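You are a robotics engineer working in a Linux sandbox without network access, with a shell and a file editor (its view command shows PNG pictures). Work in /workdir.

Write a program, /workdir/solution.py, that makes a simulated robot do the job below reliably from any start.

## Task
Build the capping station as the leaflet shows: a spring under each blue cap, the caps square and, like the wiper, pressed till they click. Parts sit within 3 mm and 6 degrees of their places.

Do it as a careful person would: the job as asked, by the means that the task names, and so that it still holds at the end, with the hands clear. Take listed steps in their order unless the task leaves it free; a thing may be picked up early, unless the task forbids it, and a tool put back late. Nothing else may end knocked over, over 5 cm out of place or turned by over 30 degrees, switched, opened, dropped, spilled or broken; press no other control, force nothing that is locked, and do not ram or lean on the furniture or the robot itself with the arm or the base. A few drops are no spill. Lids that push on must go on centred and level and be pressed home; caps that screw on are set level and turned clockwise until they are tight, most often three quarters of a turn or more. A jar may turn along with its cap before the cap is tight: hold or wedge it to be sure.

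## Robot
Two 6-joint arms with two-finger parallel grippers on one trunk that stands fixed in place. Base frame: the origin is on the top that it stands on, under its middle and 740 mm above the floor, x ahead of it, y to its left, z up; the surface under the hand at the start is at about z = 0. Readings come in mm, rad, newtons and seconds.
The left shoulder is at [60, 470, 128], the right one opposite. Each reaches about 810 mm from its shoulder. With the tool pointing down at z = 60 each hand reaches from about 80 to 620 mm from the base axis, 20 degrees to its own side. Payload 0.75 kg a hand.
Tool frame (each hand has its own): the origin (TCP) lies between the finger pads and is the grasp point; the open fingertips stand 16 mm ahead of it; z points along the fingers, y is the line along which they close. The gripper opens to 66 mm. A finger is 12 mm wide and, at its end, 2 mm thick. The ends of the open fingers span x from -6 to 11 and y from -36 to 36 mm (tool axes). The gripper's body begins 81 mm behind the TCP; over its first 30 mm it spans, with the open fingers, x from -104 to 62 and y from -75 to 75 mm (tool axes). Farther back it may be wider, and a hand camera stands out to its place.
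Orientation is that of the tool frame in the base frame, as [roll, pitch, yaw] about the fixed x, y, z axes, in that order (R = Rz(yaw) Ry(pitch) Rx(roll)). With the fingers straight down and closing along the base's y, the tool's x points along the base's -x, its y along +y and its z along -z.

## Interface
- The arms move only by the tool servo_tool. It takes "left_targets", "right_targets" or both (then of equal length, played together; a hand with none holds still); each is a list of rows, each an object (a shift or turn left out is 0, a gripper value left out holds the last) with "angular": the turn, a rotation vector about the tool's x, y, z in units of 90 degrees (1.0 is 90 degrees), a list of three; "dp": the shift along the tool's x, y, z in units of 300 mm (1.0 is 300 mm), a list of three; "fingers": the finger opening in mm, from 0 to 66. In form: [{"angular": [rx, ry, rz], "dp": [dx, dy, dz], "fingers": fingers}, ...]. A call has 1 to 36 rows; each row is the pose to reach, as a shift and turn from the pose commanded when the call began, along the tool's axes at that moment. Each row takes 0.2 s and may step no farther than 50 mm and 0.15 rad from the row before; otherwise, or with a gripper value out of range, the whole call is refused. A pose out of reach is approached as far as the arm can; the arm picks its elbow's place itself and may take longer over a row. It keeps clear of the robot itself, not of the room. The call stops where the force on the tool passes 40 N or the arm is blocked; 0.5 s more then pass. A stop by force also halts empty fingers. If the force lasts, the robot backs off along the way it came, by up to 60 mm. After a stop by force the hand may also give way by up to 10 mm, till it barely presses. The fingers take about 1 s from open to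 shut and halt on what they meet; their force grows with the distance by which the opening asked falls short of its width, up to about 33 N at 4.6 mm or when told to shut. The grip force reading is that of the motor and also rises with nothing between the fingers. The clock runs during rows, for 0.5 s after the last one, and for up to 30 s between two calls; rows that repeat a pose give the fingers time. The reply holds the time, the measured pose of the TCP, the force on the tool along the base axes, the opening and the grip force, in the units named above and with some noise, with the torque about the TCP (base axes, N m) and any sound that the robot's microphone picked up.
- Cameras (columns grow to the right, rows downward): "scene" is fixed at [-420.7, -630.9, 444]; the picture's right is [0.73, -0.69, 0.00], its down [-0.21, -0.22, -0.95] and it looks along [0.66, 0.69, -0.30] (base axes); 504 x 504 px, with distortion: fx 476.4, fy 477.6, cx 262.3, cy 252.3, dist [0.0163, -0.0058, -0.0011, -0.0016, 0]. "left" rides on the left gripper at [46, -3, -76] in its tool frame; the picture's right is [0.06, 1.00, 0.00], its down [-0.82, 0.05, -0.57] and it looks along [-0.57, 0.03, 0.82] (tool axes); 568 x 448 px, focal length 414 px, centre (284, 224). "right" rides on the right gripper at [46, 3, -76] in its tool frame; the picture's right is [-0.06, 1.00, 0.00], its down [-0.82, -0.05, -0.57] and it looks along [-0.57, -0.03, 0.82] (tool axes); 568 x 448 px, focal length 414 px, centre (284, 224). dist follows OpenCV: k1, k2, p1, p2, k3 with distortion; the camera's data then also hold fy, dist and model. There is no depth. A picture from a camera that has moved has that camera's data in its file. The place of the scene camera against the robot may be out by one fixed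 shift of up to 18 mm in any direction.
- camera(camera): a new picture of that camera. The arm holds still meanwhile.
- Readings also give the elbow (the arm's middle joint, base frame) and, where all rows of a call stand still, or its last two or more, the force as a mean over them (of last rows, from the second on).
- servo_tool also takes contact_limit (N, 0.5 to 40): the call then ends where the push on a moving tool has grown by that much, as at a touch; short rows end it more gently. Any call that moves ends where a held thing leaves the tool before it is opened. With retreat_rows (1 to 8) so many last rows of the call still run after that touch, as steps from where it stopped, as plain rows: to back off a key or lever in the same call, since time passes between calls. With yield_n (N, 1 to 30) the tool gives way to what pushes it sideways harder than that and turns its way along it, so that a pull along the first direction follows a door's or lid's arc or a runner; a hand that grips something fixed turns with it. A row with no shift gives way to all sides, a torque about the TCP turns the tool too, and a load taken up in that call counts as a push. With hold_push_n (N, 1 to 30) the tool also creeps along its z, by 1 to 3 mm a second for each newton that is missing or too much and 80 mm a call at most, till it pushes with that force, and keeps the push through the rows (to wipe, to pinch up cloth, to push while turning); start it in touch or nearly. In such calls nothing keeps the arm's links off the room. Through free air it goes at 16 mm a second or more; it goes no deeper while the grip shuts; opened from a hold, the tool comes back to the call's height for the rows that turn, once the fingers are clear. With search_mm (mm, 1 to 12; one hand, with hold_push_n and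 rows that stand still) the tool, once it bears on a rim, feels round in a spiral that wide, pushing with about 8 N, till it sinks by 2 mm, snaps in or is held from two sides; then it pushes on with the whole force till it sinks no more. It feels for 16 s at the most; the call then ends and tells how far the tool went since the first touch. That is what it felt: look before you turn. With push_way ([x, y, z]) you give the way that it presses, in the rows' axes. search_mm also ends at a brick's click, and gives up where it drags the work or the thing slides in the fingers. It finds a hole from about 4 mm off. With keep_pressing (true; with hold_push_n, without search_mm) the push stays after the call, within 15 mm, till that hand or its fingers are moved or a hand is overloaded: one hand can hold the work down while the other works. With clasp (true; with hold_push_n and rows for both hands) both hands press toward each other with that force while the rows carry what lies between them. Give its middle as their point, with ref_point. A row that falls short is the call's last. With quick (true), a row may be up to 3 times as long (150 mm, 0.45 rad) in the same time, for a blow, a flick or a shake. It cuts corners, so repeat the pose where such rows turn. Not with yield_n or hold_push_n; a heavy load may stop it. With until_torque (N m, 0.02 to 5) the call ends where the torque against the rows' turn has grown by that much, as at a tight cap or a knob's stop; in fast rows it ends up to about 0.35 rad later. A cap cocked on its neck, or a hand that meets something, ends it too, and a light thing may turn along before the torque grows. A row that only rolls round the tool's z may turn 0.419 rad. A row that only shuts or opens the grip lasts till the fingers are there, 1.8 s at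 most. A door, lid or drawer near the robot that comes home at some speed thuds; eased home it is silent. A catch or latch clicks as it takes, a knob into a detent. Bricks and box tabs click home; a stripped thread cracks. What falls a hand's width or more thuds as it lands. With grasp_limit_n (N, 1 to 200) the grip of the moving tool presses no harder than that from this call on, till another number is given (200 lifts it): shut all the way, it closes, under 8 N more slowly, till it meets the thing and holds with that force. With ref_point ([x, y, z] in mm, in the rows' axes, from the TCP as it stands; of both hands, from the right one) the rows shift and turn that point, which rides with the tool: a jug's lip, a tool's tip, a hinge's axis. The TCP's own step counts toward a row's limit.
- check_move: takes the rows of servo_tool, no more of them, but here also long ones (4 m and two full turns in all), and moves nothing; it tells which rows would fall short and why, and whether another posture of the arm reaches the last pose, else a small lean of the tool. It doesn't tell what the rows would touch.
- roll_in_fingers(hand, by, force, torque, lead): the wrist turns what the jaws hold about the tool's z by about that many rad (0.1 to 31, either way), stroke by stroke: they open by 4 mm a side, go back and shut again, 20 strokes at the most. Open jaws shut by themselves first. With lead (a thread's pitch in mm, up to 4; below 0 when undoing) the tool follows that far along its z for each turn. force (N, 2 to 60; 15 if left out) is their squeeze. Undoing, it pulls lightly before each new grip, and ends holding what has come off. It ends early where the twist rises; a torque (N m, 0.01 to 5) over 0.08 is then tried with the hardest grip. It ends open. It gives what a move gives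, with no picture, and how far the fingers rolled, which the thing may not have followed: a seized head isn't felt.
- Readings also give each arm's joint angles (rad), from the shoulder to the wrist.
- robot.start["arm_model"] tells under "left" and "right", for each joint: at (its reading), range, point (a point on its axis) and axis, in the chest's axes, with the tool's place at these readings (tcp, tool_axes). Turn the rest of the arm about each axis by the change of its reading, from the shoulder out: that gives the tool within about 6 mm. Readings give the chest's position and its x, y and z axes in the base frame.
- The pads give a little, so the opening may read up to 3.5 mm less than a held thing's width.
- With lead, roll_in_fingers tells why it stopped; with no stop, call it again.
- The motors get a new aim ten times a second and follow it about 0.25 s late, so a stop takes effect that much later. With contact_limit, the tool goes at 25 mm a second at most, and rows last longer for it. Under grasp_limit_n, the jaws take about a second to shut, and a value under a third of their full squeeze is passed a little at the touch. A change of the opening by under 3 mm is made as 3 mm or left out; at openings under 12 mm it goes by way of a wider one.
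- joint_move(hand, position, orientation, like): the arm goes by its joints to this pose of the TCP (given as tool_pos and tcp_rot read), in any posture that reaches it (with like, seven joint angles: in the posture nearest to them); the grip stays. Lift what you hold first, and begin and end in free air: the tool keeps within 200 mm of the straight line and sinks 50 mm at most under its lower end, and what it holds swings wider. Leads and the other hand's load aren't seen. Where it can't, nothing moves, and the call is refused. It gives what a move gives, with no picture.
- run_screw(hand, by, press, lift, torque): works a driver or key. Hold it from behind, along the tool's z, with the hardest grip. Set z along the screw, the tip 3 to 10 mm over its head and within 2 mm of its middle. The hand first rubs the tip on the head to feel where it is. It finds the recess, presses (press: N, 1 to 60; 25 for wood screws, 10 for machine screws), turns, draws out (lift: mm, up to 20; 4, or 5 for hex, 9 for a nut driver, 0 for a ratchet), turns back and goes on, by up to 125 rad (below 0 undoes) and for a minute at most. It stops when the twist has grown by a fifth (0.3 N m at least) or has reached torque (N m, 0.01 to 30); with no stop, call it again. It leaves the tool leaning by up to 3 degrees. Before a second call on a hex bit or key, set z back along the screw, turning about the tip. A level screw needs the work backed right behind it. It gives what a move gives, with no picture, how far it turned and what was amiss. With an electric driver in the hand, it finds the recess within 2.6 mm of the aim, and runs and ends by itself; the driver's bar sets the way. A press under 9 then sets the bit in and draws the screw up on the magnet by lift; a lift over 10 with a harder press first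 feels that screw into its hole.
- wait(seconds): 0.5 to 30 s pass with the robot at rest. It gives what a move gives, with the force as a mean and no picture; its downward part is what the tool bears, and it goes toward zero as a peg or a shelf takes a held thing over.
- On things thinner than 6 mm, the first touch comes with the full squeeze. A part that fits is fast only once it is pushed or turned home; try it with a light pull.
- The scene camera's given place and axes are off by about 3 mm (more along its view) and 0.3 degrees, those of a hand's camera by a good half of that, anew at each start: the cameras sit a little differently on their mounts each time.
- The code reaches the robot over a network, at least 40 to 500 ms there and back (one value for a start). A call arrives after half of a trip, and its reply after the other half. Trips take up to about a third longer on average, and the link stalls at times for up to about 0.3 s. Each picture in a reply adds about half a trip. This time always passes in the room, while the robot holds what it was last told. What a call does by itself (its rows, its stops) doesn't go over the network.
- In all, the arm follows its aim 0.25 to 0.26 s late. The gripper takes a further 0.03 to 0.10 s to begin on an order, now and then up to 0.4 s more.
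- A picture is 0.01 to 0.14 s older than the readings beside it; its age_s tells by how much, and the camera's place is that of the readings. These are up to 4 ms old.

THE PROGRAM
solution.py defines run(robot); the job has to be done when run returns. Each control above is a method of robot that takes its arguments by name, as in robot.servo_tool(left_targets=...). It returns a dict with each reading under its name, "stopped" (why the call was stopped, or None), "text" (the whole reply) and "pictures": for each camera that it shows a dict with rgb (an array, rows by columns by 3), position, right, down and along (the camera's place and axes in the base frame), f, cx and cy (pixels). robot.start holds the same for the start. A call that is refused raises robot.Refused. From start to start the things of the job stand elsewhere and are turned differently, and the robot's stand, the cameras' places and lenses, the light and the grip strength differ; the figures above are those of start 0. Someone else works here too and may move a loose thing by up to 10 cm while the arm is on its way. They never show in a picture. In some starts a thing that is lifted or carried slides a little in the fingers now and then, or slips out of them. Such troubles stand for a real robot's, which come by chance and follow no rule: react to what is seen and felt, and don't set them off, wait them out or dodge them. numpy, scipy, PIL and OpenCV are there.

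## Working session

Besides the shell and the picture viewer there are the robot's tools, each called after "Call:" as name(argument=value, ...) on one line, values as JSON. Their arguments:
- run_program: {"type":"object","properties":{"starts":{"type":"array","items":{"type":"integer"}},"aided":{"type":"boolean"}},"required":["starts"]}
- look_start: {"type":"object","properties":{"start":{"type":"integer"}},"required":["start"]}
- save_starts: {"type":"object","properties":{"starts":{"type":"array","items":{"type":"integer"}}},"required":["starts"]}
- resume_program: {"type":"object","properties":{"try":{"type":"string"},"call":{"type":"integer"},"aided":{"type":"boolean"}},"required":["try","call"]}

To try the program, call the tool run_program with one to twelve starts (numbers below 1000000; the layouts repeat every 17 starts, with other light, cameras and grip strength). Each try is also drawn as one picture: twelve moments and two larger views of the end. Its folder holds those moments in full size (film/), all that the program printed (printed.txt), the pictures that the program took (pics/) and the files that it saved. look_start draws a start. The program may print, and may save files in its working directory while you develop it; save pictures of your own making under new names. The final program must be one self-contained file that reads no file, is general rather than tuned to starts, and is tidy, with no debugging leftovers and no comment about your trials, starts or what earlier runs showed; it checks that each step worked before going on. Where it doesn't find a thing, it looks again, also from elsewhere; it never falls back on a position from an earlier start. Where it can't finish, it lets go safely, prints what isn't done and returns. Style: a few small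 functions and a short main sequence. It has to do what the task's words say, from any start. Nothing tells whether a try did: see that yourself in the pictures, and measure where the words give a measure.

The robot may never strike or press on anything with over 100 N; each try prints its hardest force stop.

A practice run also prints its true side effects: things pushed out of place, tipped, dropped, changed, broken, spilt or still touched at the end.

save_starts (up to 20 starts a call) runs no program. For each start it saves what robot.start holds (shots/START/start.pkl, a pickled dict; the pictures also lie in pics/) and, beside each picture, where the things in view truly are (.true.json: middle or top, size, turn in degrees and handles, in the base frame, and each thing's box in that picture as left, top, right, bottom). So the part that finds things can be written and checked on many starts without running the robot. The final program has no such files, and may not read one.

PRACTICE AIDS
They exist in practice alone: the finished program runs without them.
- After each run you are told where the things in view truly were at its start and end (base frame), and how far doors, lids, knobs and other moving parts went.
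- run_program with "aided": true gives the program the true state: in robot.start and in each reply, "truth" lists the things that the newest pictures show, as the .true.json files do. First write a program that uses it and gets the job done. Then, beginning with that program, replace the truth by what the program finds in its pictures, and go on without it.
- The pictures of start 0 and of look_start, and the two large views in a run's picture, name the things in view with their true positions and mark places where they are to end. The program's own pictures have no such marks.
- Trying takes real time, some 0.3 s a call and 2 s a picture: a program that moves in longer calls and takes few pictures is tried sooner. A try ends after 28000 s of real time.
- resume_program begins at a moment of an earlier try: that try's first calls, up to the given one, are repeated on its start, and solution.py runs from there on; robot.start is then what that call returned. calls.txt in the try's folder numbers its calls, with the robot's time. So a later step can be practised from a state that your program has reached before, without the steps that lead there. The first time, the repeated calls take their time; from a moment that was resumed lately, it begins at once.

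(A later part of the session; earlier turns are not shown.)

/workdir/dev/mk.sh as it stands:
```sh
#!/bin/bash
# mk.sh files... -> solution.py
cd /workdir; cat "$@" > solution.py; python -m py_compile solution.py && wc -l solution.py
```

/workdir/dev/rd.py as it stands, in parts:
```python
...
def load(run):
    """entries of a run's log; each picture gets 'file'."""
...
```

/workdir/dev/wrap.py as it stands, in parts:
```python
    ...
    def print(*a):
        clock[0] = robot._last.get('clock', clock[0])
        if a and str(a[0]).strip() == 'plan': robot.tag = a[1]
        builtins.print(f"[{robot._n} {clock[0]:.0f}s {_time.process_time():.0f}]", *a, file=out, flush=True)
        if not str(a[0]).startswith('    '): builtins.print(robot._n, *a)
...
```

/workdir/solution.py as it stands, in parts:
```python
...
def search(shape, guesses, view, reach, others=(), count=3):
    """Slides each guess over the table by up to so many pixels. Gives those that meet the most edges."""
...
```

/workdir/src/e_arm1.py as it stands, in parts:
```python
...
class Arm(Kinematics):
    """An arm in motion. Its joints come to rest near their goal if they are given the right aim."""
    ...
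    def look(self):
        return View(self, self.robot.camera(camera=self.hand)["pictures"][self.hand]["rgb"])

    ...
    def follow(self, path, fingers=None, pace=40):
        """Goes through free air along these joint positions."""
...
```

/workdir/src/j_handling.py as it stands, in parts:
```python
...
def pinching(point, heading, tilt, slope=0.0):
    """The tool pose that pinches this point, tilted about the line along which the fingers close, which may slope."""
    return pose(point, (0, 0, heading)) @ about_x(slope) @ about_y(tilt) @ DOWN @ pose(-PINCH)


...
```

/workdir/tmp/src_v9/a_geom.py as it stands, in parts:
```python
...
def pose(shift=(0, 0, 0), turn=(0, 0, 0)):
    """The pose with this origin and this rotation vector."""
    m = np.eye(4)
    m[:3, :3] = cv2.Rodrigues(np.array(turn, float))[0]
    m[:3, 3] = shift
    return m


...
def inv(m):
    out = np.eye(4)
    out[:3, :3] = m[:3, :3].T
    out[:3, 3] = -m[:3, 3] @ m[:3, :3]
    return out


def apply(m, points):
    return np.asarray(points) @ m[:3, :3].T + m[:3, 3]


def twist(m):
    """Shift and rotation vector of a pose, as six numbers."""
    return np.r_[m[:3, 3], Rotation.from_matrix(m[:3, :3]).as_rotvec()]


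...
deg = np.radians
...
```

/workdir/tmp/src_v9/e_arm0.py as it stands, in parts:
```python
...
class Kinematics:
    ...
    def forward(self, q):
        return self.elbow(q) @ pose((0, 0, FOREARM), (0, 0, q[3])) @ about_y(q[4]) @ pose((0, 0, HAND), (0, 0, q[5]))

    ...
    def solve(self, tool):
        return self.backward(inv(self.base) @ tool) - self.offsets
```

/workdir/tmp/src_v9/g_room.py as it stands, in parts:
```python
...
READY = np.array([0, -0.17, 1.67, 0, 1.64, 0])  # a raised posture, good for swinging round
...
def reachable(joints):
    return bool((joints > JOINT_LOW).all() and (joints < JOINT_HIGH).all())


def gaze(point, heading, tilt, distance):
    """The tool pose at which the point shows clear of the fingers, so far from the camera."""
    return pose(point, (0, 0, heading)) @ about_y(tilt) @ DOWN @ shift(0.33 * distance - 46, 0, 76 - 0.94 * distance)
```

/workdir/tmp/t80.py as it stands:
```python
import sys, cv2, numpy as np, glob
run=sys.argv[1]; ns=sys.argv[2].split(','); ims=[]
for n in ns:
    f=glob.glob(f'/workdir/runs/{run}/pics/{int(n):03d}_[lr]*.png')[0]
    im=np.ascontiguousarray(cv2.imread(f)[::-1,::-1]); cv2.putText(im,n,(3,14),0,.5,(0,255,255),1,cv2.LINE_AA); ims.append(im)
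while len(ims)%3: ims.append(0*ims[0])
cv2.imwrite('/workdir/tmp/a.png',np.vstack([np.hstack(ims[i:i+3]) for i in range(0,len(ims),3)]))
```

View /workdir/tmp/a.png

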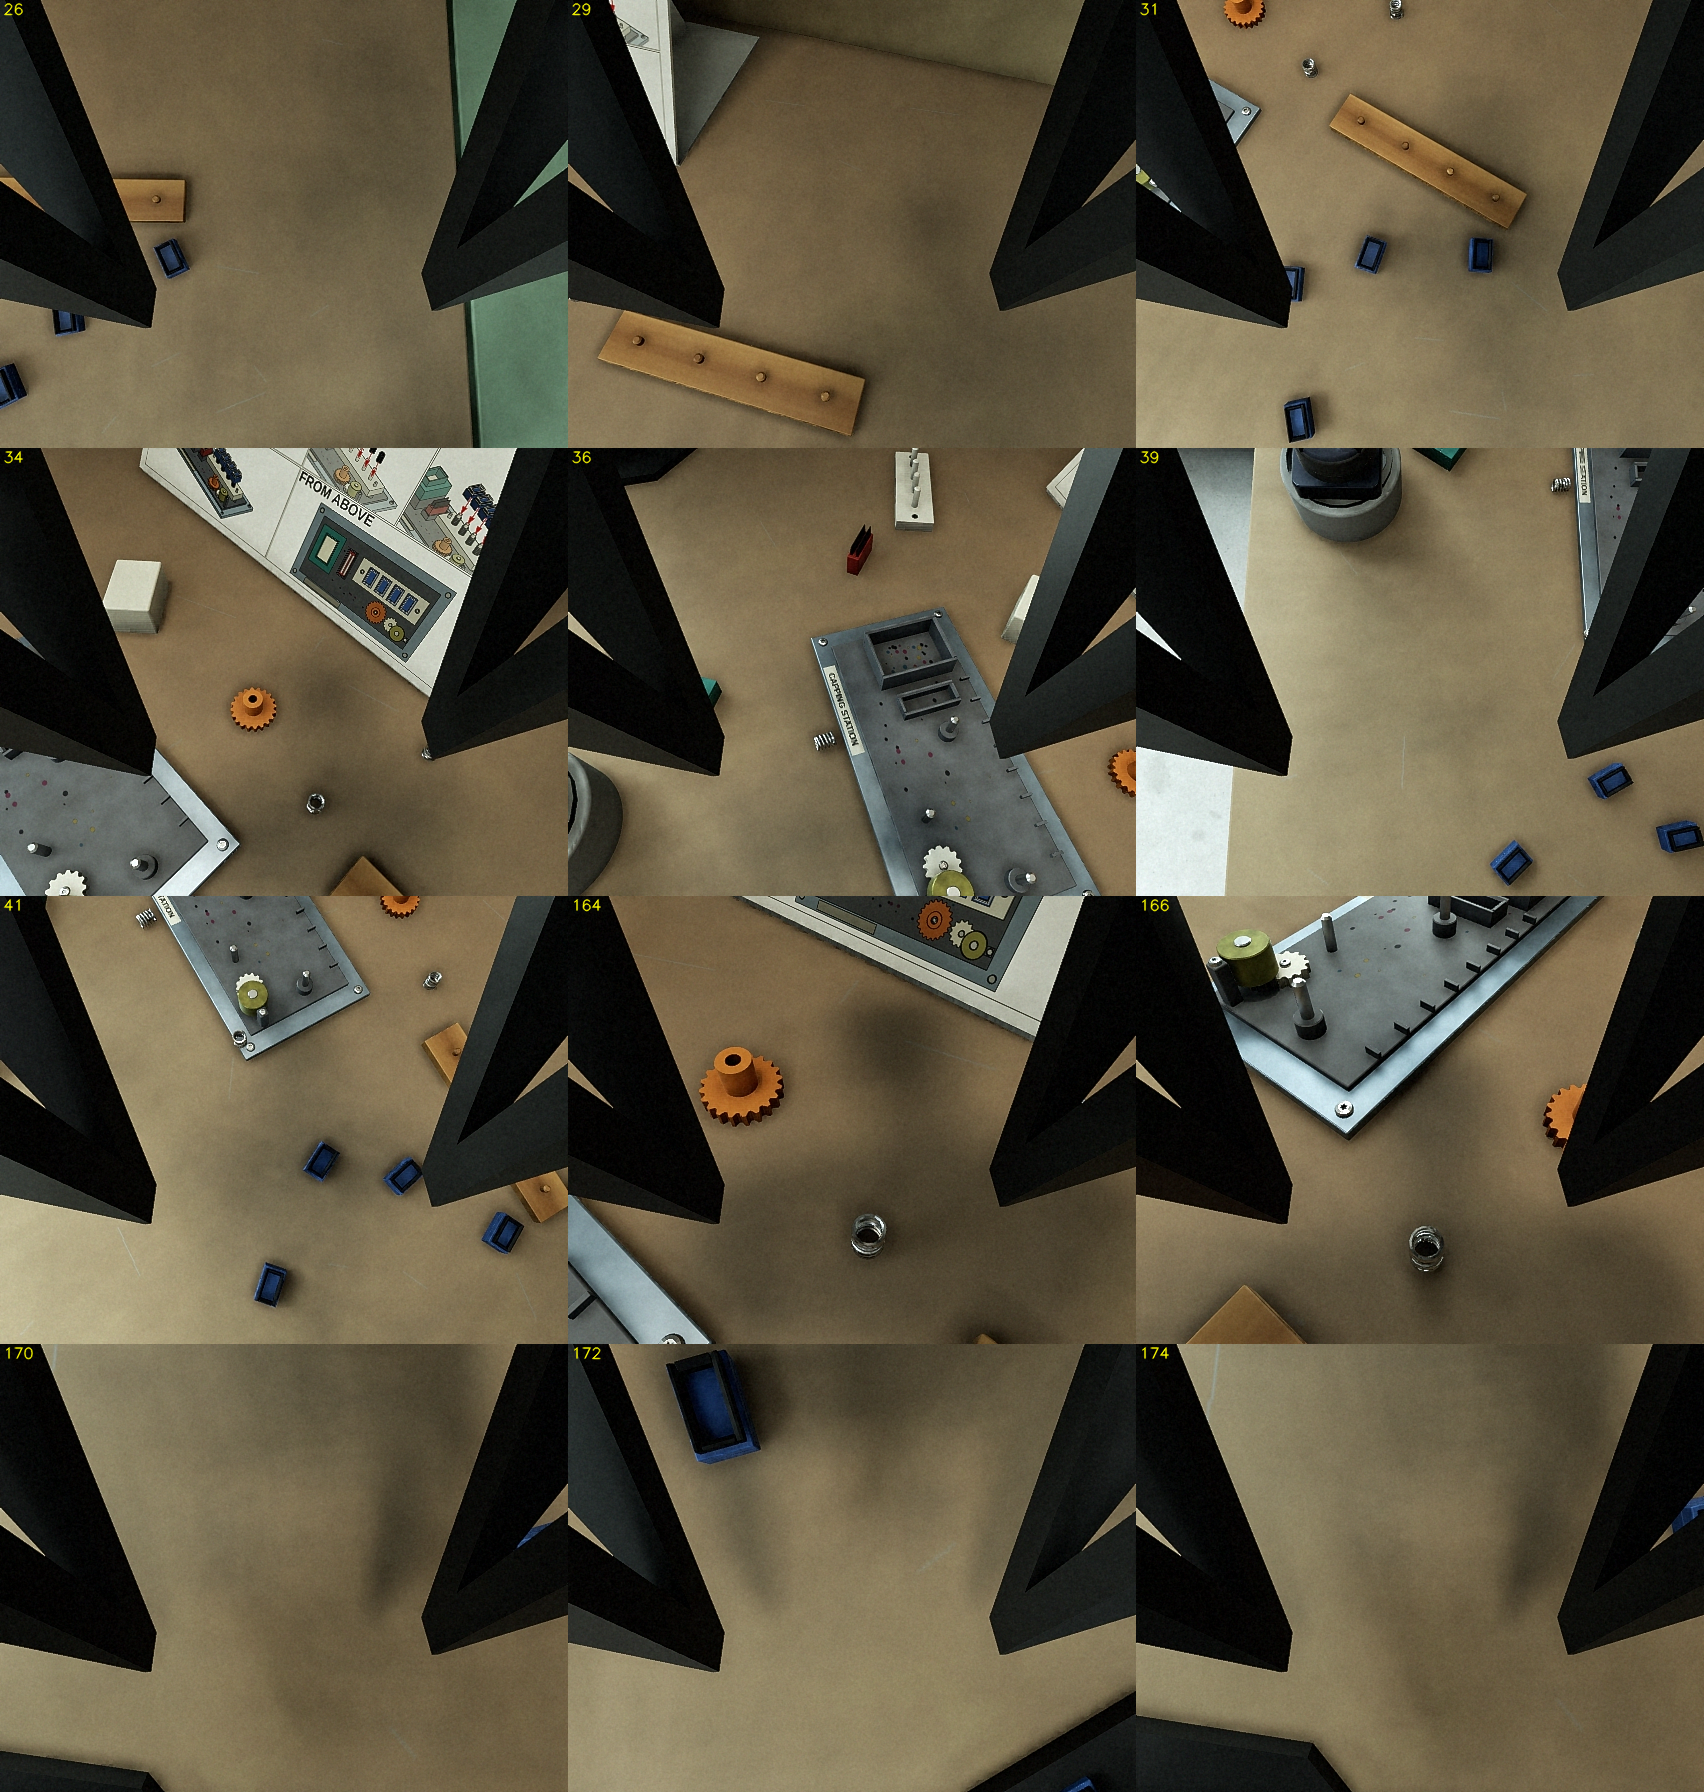

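```bash
cd /workdir; python tmp/t80.py 031_start516 122,124,128,130,132,135,137,139,142,144,146,150
```

```text
(no output)
```

View /workdir/tmp/a.png

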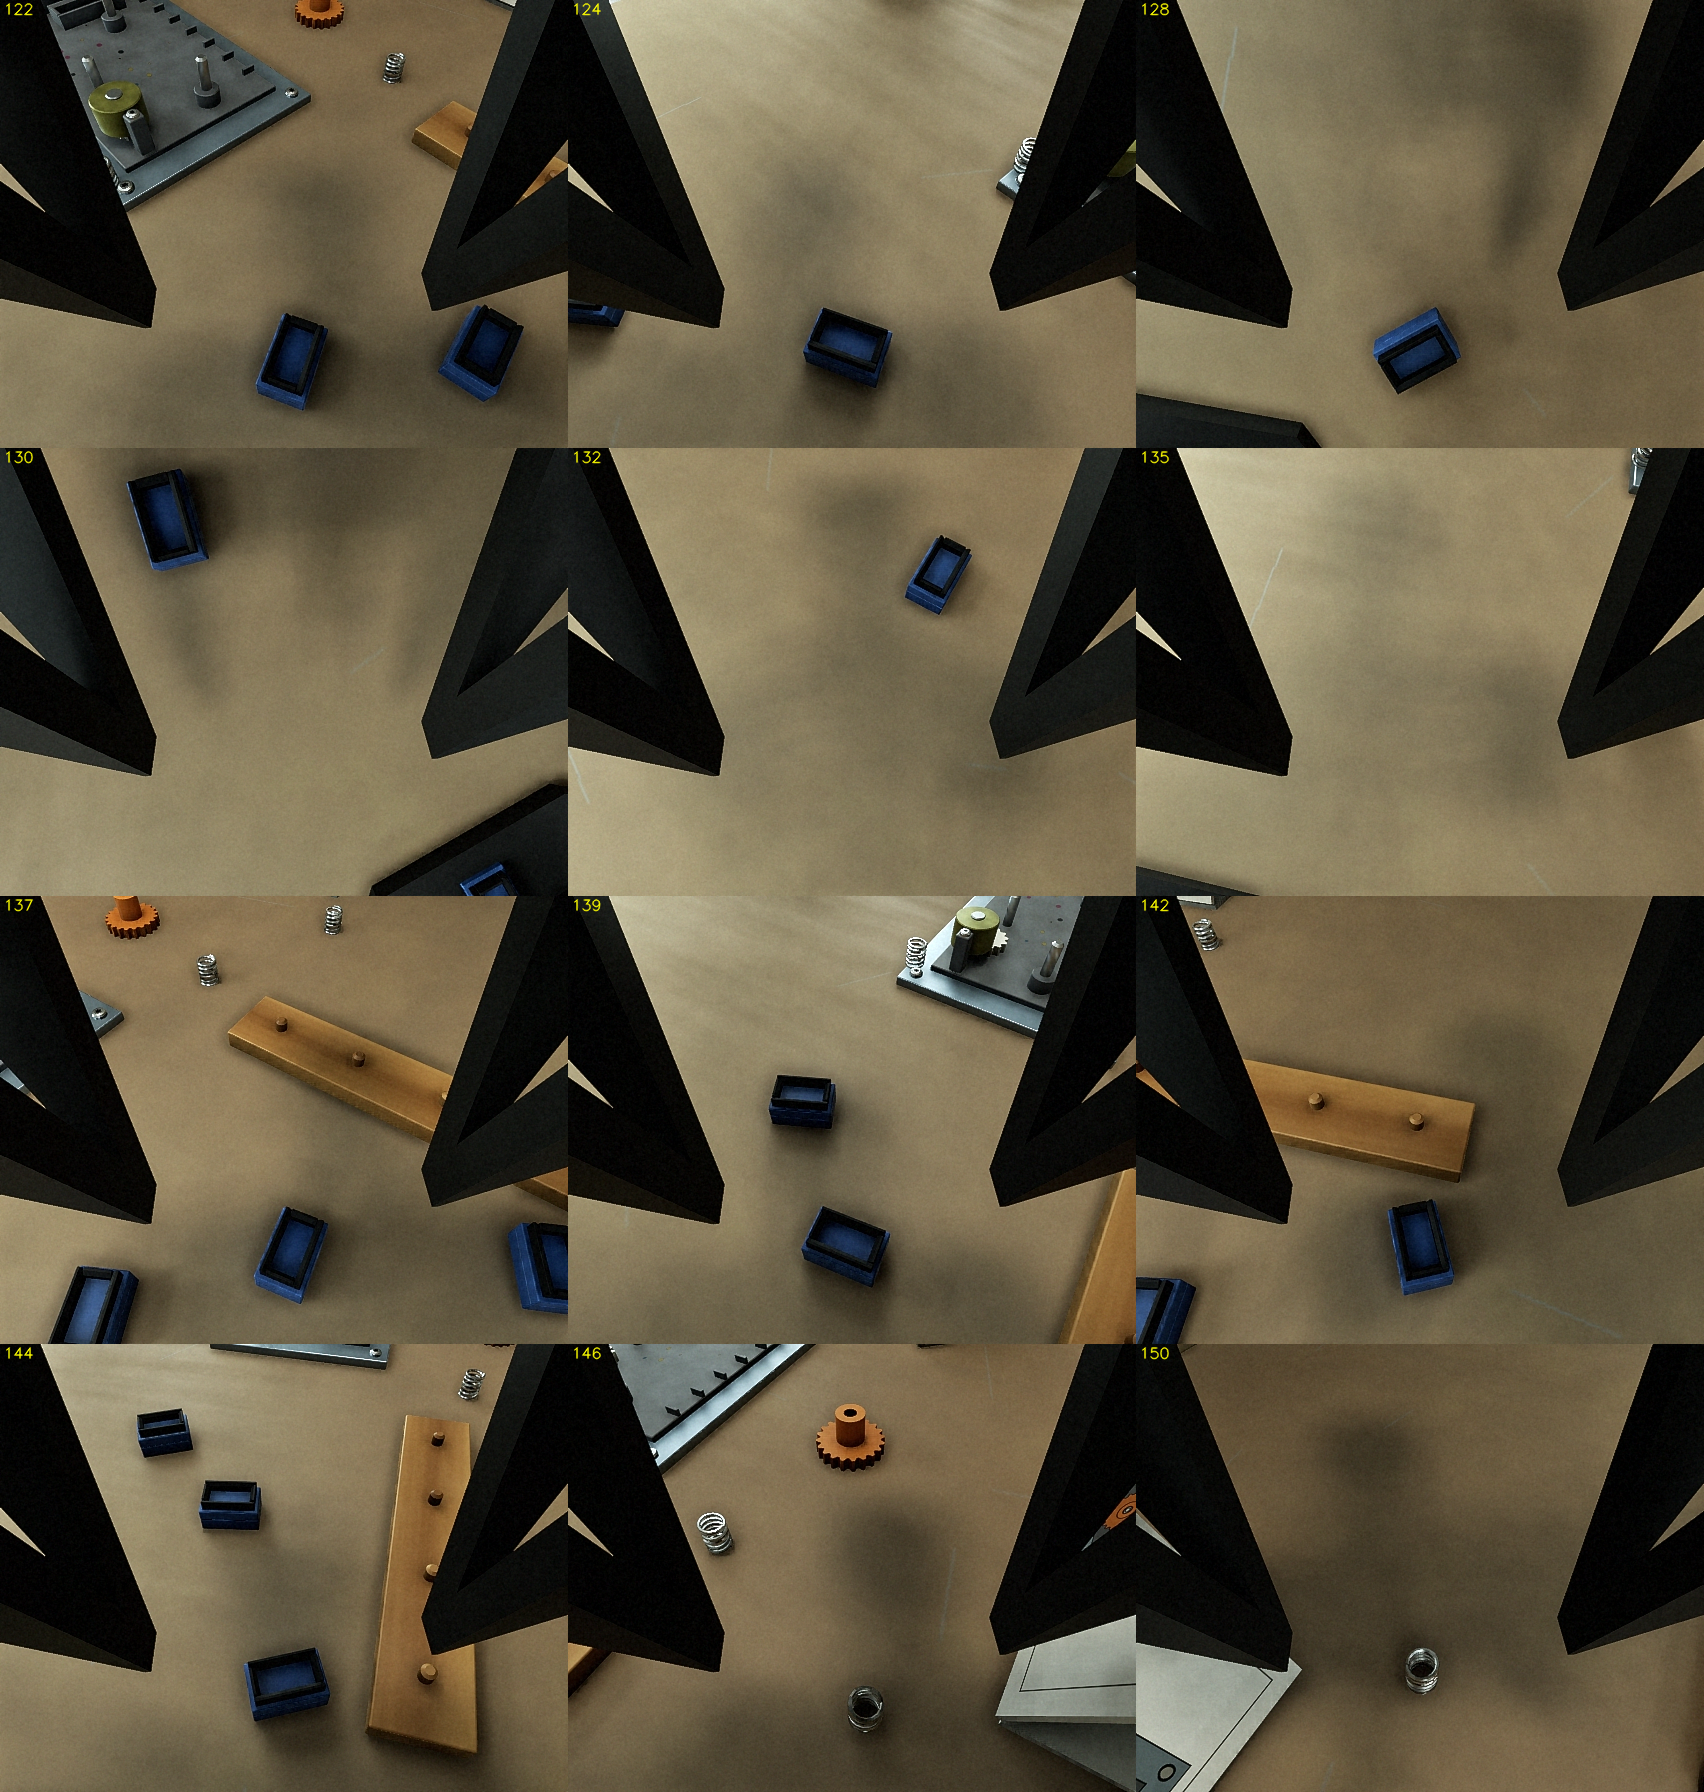

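```bash
cd /workdir; export OMP_NUM_THREADS=1 OPENBLAS_NUM_THREADS=1; cat runs/031_start516/pics/130_right.json; python - <<'E'
import json, numpy as np
def ground(n,px,h):
    c=json.load(open(f'/workdir/runs/031_start516/pics/{n}_right.json'))
    u,v=567-px[0],447-px[1]
    r=np.array(c['right'])*(u-c['cx'])/c['f']+np.array(c['down'])*(v-c['cy'])/c['f']+np.array(c['along'])
    p=np.array(c['position']); return p+r*(h-p[2])/r[2]
for h in (20,30,38):
    g=ground(130,(490,890-448),h); print(g,np.hypot(*(g[:2]-(60,-470))))
print(ground(128,(1418-1136,350),10), ground(130,(165,520-448),10))
for px in [(372,885-448),(555,785-448)]:
    for h in (10,22):
        g=ground(130,px,h); print('foot',g,np.hypot(*(g[:2]-(60,-470))))
E
```

```text
{"position": [207.9, -297.5, 157.3], "right": [-0.1649, 0.9842, -0.0644], "down": [0.9708, 0.1504, -0.187], "along": [-0.1744, -0.0933, -0.9803], "f": 414.1, "cx": 284.0, "cy": 224.0, "age_s": 0.045}[ 110.02170156 -404.98793188   20.        ] 82.02889507799324
[ 117.15049241 -397.15924056   30.        ] 92.58485307635434
[ 122.8535251 -390.8962875   38.       ] 101.03446416288355
[ 136.9290032  -329.08542192   10.        ] [ 226.2095571  -264.08731792   10.        ]
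foot [  99.40853303 -362.28344432   10.        ] 114.69912311544773
foot [ 108.24694174 -357.00577065   22.        ] 122.86359613296516
foot [ 152.51317519 -427.29613071   10.        ] 101.89361135997221
foot [ 157.02534014 -416.72210784   22.        ] 110.69078743419348
```

```bash
cd /workdir; ls dev tmp | tr '\n' ' '; grep -l check_move dev/*.py tmp/*.py; ls runs | cut -c1-3 | uniq -c | tr '\n' ' '
```

```text
dev: aid.py armx.py ba_finger.py ba_part.py ba_plate.py base0.py cal0.py cal1.py drop.py drops.py dv.py exp1.py exp10.py exp11.py exp12.py exp13.py exp2.py exp3.py exp4.py exp5.py exp6.py exp7.py exp8.py exp9.py final.sh kin.py lag.py log.py mk.sh p.sh rd.py slip.py sub.py vis0.py wrap.py  tmp: a.png b.png cal0.py cal_010_start17.pkl cal_011_start18.pkl cal_011_start20.pkl cal_011_start24.pkl cal_011_start27.pkl cal_011_start29.pkl cal_011_start31.pkl cal_016_start0.pkl cal_016_start2.pkl cal_016_start3.pkl cal_016_start7.pkl cal_019_start38.pkl cal_019_start39.pkl cal_019_start40.pkl cal_019_start42.pkl cal_019_start43.pkl cal_019_start45.pkl cal_019_start47.pkl cal_019_start49.pkl cal_019_start50.pkl cal_020_start0.pkl cal_020_start14.pkl closeups.pkl cols.pkl crops.py e1.py e2.py e3.py e4.py f1.pkl f2.pkl final.py glints0.pkl glints1.pkl lefts0.png lefts1.png list.py log.pkl mock.py mont.py o.txt o0.txt o1.txt o2.txt o3.txt oldcal plate.pkl ready.py scenes0.png scenes1.png scenes2.png sight0.pkl sight1.pkl src_v8 src_v9 st.py t1.py t10.py t11.py t12.py t13.py t14.py t15.py t16.py t17.py t18.py t19.py t2.py t20.py t21.py t22.py t23.py t24.py t25.py t26.py t27.py t28.py t29.py t3.py t30.py t31.py t32.py t33.py t34.py t35.py t36.py t37.py t38.py t39.py t4.py t40.py t41.py t42.py t43.py t44.py t45.py t46.py t47.py t5.py t50.py t51.py t52.py t53.py t54.py t55.py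 t56.py t57.py t58.py t59.py t6.py t60.py t61.py t62.py t63.py t64.py t65.py t66.py t67.py t68.py t69.py t7.py t70.py t71.py t72.py t73.py t74.py t75.py t76.py t77.py t78.py t79.py t8.py t80.py t81.py t82.py t83.py t84.py t85.py t9.py truecams.pkl dev/exp11.py
dev/exp12.py
      1 002       1 003       1 004       1 005       1 006       1 008       1 009       1 010       6 011       1 012       1 013       1 014       1 015       4 016       1 017       2 018       9 019       2 020      12 021       1 022       1 023      10 024      11 025      10 026      10 027      11 028      11 029      11 030      10 031 
```

```bash
cd /workdir; cat dev/exp11.py; echo ------; cat dev/exp12.py; for r in runs/022* runs/023*; do echo $r; head -c 5000 $r/printed.txt; done
```

```text
import pickle, time, re
def rows_of(arm, aims):
    base = inv(arm.forward(arm.aim))
    return [dict(dp=list(s[:3] / 300), angular=list(s[3:] / (np.pi / 2))) for s in (twist(base @ arm.forward(a)) for a in aims)]
def run(robot):
    np.set_printoptions(precision=2, suppress=True, linewidth=220)
    arms = [Arm(robot, 'left'), Arm(robot, 'right')]
    for a in arms:
        a.follow([READY])
    out = []; f = open('debug.txt', 'w')
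    for arm, swings in ((arms[1], (0, 60, 100)), (arms[0], (60,))):
      for swing, z, tilt, heading in itertools.product(swings, (20, 90), (0, -20, 20), range(-150, 151, 30)):
        def tool(r): return pose(arm.shoulder * (1, 1, 0), (0, 0, -arm.side * deg(swing))) @ pose((r, 0, z), (0, 0, deg(heading))) @ about_y(deg(tilt)) @ DOWN
        radii = np.arange(270, 90, -6.)
        qs = [arm.solve(tool(r)) for r in radii]
        qs = list(np.linspace(arm.aim, qs[0], 7)[1:-1]) + qs
        try:
            rep = robot.check_move(**{arm.hand + '_targets': rows_of(arm, qs)})
            t = rep['text']
        except robot.Refused as e:
            t = 'REFUSED ' + str(e)
        out.append(dict(hand=arm.hand, swing=swing, z=z, tilt=tilt, heading=heading, qs=qs, text=t))
        print(arm.hand, swing, z, tilt, heading, t[:400].replace('\n', ' | '), file=f, flush=True)
    pickle.dump(out, open('checks.pkl', 'wb'))
    print({k: v for k, v in rep.items() if k != 'pictures'})
    # resync near the table
    arm = arms[1]
    for z in (120, 50, 30):
        arm.follow([arm.solve(pose((330, -470, z)) @ DOWN)])
        before = arm.joints; m = arm.forward(arm.aim); t0 = time.time()
        try:
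            rep = robot.joint_move(hand='right', position=list(m[:3, 3]), orientation=list(Rotation.from_matrix(m[:3, :3]).as_euler('xyz')))
            arm.read(rep); print(z, (arm.joints - before) * 1000, rep['clock'], rep['text'][-300:], time.time() - t0)
        except robot.Refused as e:
            print(z, 'refused', e)
    arm.follow([READY])
------


import pickle, time, re
def rows_of(arm, aims):
    base = inv(arm.forward(arm.aim))
    return [dict(dp=list(s[:3] / 300), angular=list(s[3:] / (np.pi / 2))) for s in (twist(base @ arm.forward(a)) for a in aims)]
def run(robot):
    arms = [Arm(robot, 'left'), Arm(robot, 'right')]
    for a in arms:
        a.follow([READY])
    out = []
    for arm in arms:
      for swing, z, tilt, heading in itertools.product((-30, 10, 50), (20, 90, 170), (0,), range(-150, 151, 30)):
        def tool(r):
            p = apply(about_z(arm.side * deg(swing)), (r, 0, z)); d = p - arm.shoulder
            return pose(p, (0, 0, np.arctan2(d[1], d[0]) + deg(heading))) @ about_y(deg(tilt)) @ DOWN
        radii = np.arange(210, 30, -6.)
        qs = [arm.solve(tool(r)) for r in radii]
        qs = list(np.linspace(arm.aim, qs[0], 7)[1:-1]) + qs
        try:
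            t = robot.check_move(**{arm.hand + '_targets': rows_of(arm, qs)})['text']
        except robot.Refused as e:
            t = 'REFUSED ' + str(e)
        out.append(dict(hand=arm.hand, swing=swing, z=z, tilt=tilt, heading=heading, qs=qs, text=t))
    pickle.dump(out, open('checks.pkl', 'wb'))
runs/022_start0
{'stopped': None, 'text': "left hand would fall short: row 31, 32, 33, 34, 35 (row 31: the arm would meet the robot's body; short by 5.0 mm and 0.0 rad; no clear posture reaches the last pose from here)", 'left hand would fall short': "row 31, 32, 33, 34, 35 (row 31: the arm would meet the robot's body; short by 5.0 mm and 0.0 rad; no clear posture reaches the last pose from here)"}
120 [-0.   -0.33  0.32  0.    0.01 -0.  ] 58.9 e: [2.9, 0.2, 0.5]
right_moment: [-0.06, 0.06, 0.04]
right_opening: 65.9
right_finger_force: 0.0
right_joint angles: [-0.003, -0.232, 0.0, 2.176, 0.002, 1.189, -0.005]
right_elbow: [49.1, -470.0, 434.1]
chest position: [0.1, 0.1, 127.9]
chest axes: [[1.0, 0.0, 0.0], [0.0, 1.0, 0.0], [0.0, 0.0, 1.0]] 0.4001917839050293
50 [ 0.    0.85  1.13  0.01  0.02 -0.  ] 61.5 ce: [0.7, -0.6, 1.3]
right_moment: [0.0, 0.07, -0.05]
right_opening: 65.9
right_finger_force: 0.0
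right_joint angles: [0.003, -0.091, 0.0, 2.313, -0.002, 0.922, 0.003]
right_elbow: [92.0, -470.1, 432.1]
chest position: [0.1, 0.1, 127.9]
chest axes: [[1.0, 0.0, 0.0], [0.0, 1.0, 0.0], [0.0, 0.0, 1.0]] 0.7336840629577637
30 [-0.37  2.92  0.51 -0.   -3.43 -0.37] 63.4 : [0.3, 1.0, 2.4]
right_moment: [-0.01, 0.09, -0.04]
right_opening: 65.9
right_finger_force: 0.0
right_joint angles: [0.003, -0.045, 0.0, 2.346, -0.002, 0.838, 0.002]
right_elbow: [105.9, -469.9, 430.0]
chest position: [0.1, 0.1, 127.9]
chest axes: [[1.0, 0.0, 0.0], [0.0, 1.0, 0.0], [0.0, 0.0, 1.0]] 0.3267860412597656
runs/023_start0
```

```bash
cd /workdir
cat > dev/exp14.py <<'E'


import pickle
def rows_of(arm, aims):
    base = inv(arm.forward(arm.aim))
    return [dict(dp=list(s[:3] / 300), angular=list(s[3:] / (np.pi / 2)), fingers=36) for s in (twist(base @ arm.forward(a)) for a in aims)]
def run(robot):
    arms = [Arm(robot, 'left'), Arm(robot, 'right')]
    for a in arms:
        a.follow([READY], 36)
    out = []
    arm = arms[1]
    for swing, z, tilt, heading in itertools.product((0, 52), (8, 30, 60), (-45, -30, 0, 20, 33, 45, 60), (0, 30, 60, 90, -45, 135, 165)):
        def tool(r): return pose(arm.shoulder * (1, 1, 0), (0, 0, -arm.side * deg(swing))) @ pinching((r, 0, z), deg(heading), deg(tilt))
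        if tilt < 0 and abs(heading) < 90 or tilt > 0 and abs(heading) > 90: continue
        radii = np.arange(205, 55, -5.)
        qs = [arm.solve(tool(r)) for r in radii]
        qs = list(np.linspace(arm.aim, qs[0], 7)[1:-1]) + qs
        try:
            t = robot.check_move(**{arm.hand + '_targets': rows_of(arm, qs)})['text']
        except robot.Refused as e:
            t = 'REFUSED ' + str(e)
        out.append(dict(hand=arm.hand, swing=swing, z=z, tilt=tilt, heading=heading, qs=qs, text=t))
    pickle.dump(out, open('checks.pkl', 'wb'))
    for k, (heading, tilt, d) in enumerate([(0, 33, 200), (60, 20, 200), (-60, 20, 200), (0, 45, 260)]):
        for a in arms:
            spot = apply(pose(a.shoulder * (1, 1, 0), (0, 0, -a.side * deg(30))), (125, 0, 10))
            q = a.solve(gaze(spot, -a.side * deg(30) + deg(heading), deg(tilt), d))
            if reachable(q):
                with contextlib.suppress(Trouble):
                    a.follow([q], 66); a.look()
                    a.follow([READY])
E
dev/mk.sh src/*.py dev/exp14.py
```

```text
1640 solution.py
```

Call:
run_program(starts=[0], aided=true)

```text
start 0: the program ran to its end; ended at 119 s after 226 calls; force stops 0; side effects: none; picture: runs/032_start0/film.png
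truly, at the start (base frame, mm): lift gear middle [144.0, -7.0, 11.0], turned -115.0 degrees; waste ink pad middle [435.0, 43.0, 17.0], turned -146.0 degrees; spittoon funnel middle [127.0, 322.0, 15.0], turned 64.0 degrees; cap sled middle [84.0, 102.0, 17.0], turned -99.0 degrees; cap spring middle [264.0, 204.0, 8.0], turned 101.0 degrees; cap spring middle [255.0, -128.0, 8.0], turned -20.0 degrees; cap spring middle [423.0, -57.0, 8.0], turned 28.0 degrees; cap spring middle [365.0, -93.0, 8.0], turned 170.0 degrees; nozzle wiper middle [342.0, 280.0, 16.0], turned 140.0 degrees; nozzle cap middle [288.0, -259.0, 9.0], turned 89.0 degrees; nozzle cap middle [427.0, -114.0, 9.0], turned 60.0 degrees; nozzle cap middle [507.0, -270.0, 9.0], turned 34.0 degrees; nozzle cap middle [222.0, -195.0, 9.0], turned -78.0 degrees; peg strip middle [375.0, -255.0, 8.0], turned -90.0 degrees; station leaflet middle [619.0, 59.0, 133.0], turned -87.0 degrees
truly, at the end (base frame, mm): lift gear middle [144.0, -7.0, 11.0], turned -115.0 degrees; waste ink pad middle [435.0, 43.0, 17.0], turned -146.0 degrees; spittoon funnel middle [127.0, 322.0, 15.0], turned 64.0 degrees; cap sled middle [84.0, 102.0, 17.0], turned -99.0 degrees; cap spring middle [264.0, 204.0, 8.0], turned 101.0 degrees; cap spring middle [255.0, -128.0, 8.0], turned -20.0 degrees; cap spring middle [423.0, -57.0, 8.0], turned 28.0 degrees; cap spring middle [365.0, -93.0, 8.0], turned 170.0 degrees; nozzle wiper middle [342.0, 280.0, 16.0], turned 140.0 degrees; nozzle cap middle [288.0, -259.0, 9.0], turned 89.0 degrees; nozzle cap middle [427.0, -114.0, 9.0], turned 60.0 degrees; nozzle cap middle [222.0, -195.0, 9.0], turned -78.0 degrees; peg strip middle [375.0, -255.0, 8.0], turned -90.0 degrees
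```

```bash
cd /workdir; cp final_v1.py solution.py; python - <<'E'
import pickle,re,collections
out=pickle.load(open('runs/032_start0/checks.pkl','rb'))
why=collections.Counter()
T=collections.defaultdict(dict)
for o in out:
    t=o['text']; m=re.search(r'\(row (\d+): ([^;]*);',t)
    if m:
        r=205-5*(int(m[1])-6); why[m[2]]+=1
        s=f"{r+5:4d}{'b' if 'body' in m[2] else 'j'}"
    else: s=' ok  ' if 'REFUSED' not in t else ' ref '
    T[o['swing'],o['z'],o['tilt']][o['heading']]=s
print(why)
for k,v in T.items(): print(k, ' '.join(f'{h}:{s}' for h,s in v.items()))
print(out[0]['text'])
E
ls runs/032_start0/pics
```

```text
Counter({"the arm would meet the robot's body": 180, 'joint 6 at its end (1 is at the shoulder)': 18})
(0, 8, -45) 90: 185b 135: 130b 165: 115b
(0, 8, -30) 90: 180b 135: 140b 165: 120b
(0, 8, 0) 0: 135b 30: 150b 60: 155b 90: 155b -45: 160b 135: 160b 165: 165b
(0, 8, 20) 0: 115b 30: 135b 60: 150b 90: 180b -45: 145b
(0, 8, 33) 0: 110b 30: 120b 60: 140b 90: 180b -45: 135b
(0, 8, 45) 0: 100b 30: 115b 60: 135b 90: 180b -45: 125b
(0, 8, 60) 0:  90b 30: 110b 60: 130b 90: 170b -45: 120b
(0, 30, -45) 90: 170b 135: 130b 165: 120b
(0, 30, -30) 90: 155b 135: 140b 165: 120b
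(0, 30, 0) 0: 130b 30: 150b 60: 155b 90: 155b -45: 155b 135: 160b 165: 150b
(0, 30, 20) 0: 115b 30: 130b 60: 145b 90: 150b -45: 140b
(0, 30, 33) 0: 115b 30: 125b 60: 140b 90: 155b -45: 130b
(0, 30, 45) 0: 115b 30: 125b 60: 135b 90: 170b -45: 130b
(0, 30, 60) 0: 120b 30: 125b 60: 130b 90: 170b -45: 130b
(0, 60, -45) 90: 150b 135: 130b 165: 125b
(0, 60, -30) 90: 150b 135: 135b 165: 125b
(0, 60, 0) 0: 120b 30: 135b 60: 140b 90: 140b -45: 140b 135: 145b 165: 135b
(0, 60, 20) 0: 120b 30: 125b 60: 135b 90: 145b -45: 135b
(0, 60, 33) 0: 120b 30: 125b 60: 135b 90: 145b -45: 130b
(0, 60, 45) 0: 120b 30: 125b 60: 130b 90: 150b -45: 130b
(0, 60, 60) 0: 120b 30: 125b 60: 130b 90: 150b -45: 130b
(52, 8, -45) 90: 180b 135: 210j 165: 215j
(52, 8, -30) 90: 180b 135: 210j 165: 215j
(52, 8, 0) 0: 140b 30: 145b 60: 165b 90: 160b -45: 165b 135: 210j 165: 215j
(52, 8, 20) 0: 115b 30: 120b 60: 145b 90: 165b -45: 145b
(52, 8, 33) 0: 110b 30: 115b 60: 135b 90: 165b -45: 135b
(52, 8, 45) 0: 105b 30: 105b 60: 125b 90: 165b -45: 130b
(52, 8, 60) 0:  95b 30:  95b 60: 115b 90: 160b -45: 120b
(52, 30, -45) 90: 165b 135: 210j 165: 215j
(52, 30, -30) 90: 160b 135: 210j 165: 215j
(52, 30, 0) 0: 135b 30: 140b 60: 160b 90: 160b -45: 160b 135: 210j 165: 215j
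(52, 30, 20) 0: 120b 30: 125b 60: 140b 90: 155b -45: 145b
(52, 30, 33) 0: 120b 30: 125b 60: 135b 90: 160b -45: 135b
(52, 30, 45) 0: 120b 30: 125b 60: 135b 90: 160b -45: 135b
(52, 30, 60) 0: 120b 30: 125b 60: 135b 90: 160b -45: 135b
(52, 60, -45) 90: 150b 135: 210j 165: 215j
(52, 60, -30) 90: 150b 135: 210j 165: 215j
(52, 60, 0) 0: 125b 30: 130b 60: 145b 90: 145b -45: 145b 135: 210j 165: 215j
(52, 60, 20) 0: 125b 30: 125b 60: 140b 90: 145b -45: 140b
(52, 60, 33) 0: 125b 30: 125b 60: 135b 90: 145b -45: 135b
(52, 60, 45) 0: 125b 30: 125b 60: 135b 90: 145b -45: 135b
(52, 60, 60) 0: 120b 30: 125b 60: 135b 90: 150b -45: 135b
right hand would fall short: row 11, 12, 13, 14, 15, 16, 17, 18, 19, 20, 21, 22, 23, 24, 25, 26, 27, 28, 29, 30, 31, 32, 33, 34, 35 (row 11: the arm would meet the robot's body; short by 4.0 mm and 0.0 rad; no clear posture reaches the last pose from here)
000_left.json
000_left.png
000_right.json
000_right.png
000_scene.json
000_scene.png
213_left.json
213_left.png
217_right.json
217_right.png
221_left.json
221_left.png
225_right.json
225_right.png
230_left.json
230_left.png
234_right.json
234_right.png
238_left.json
238_left.png
242_right.json
242_right.png
```

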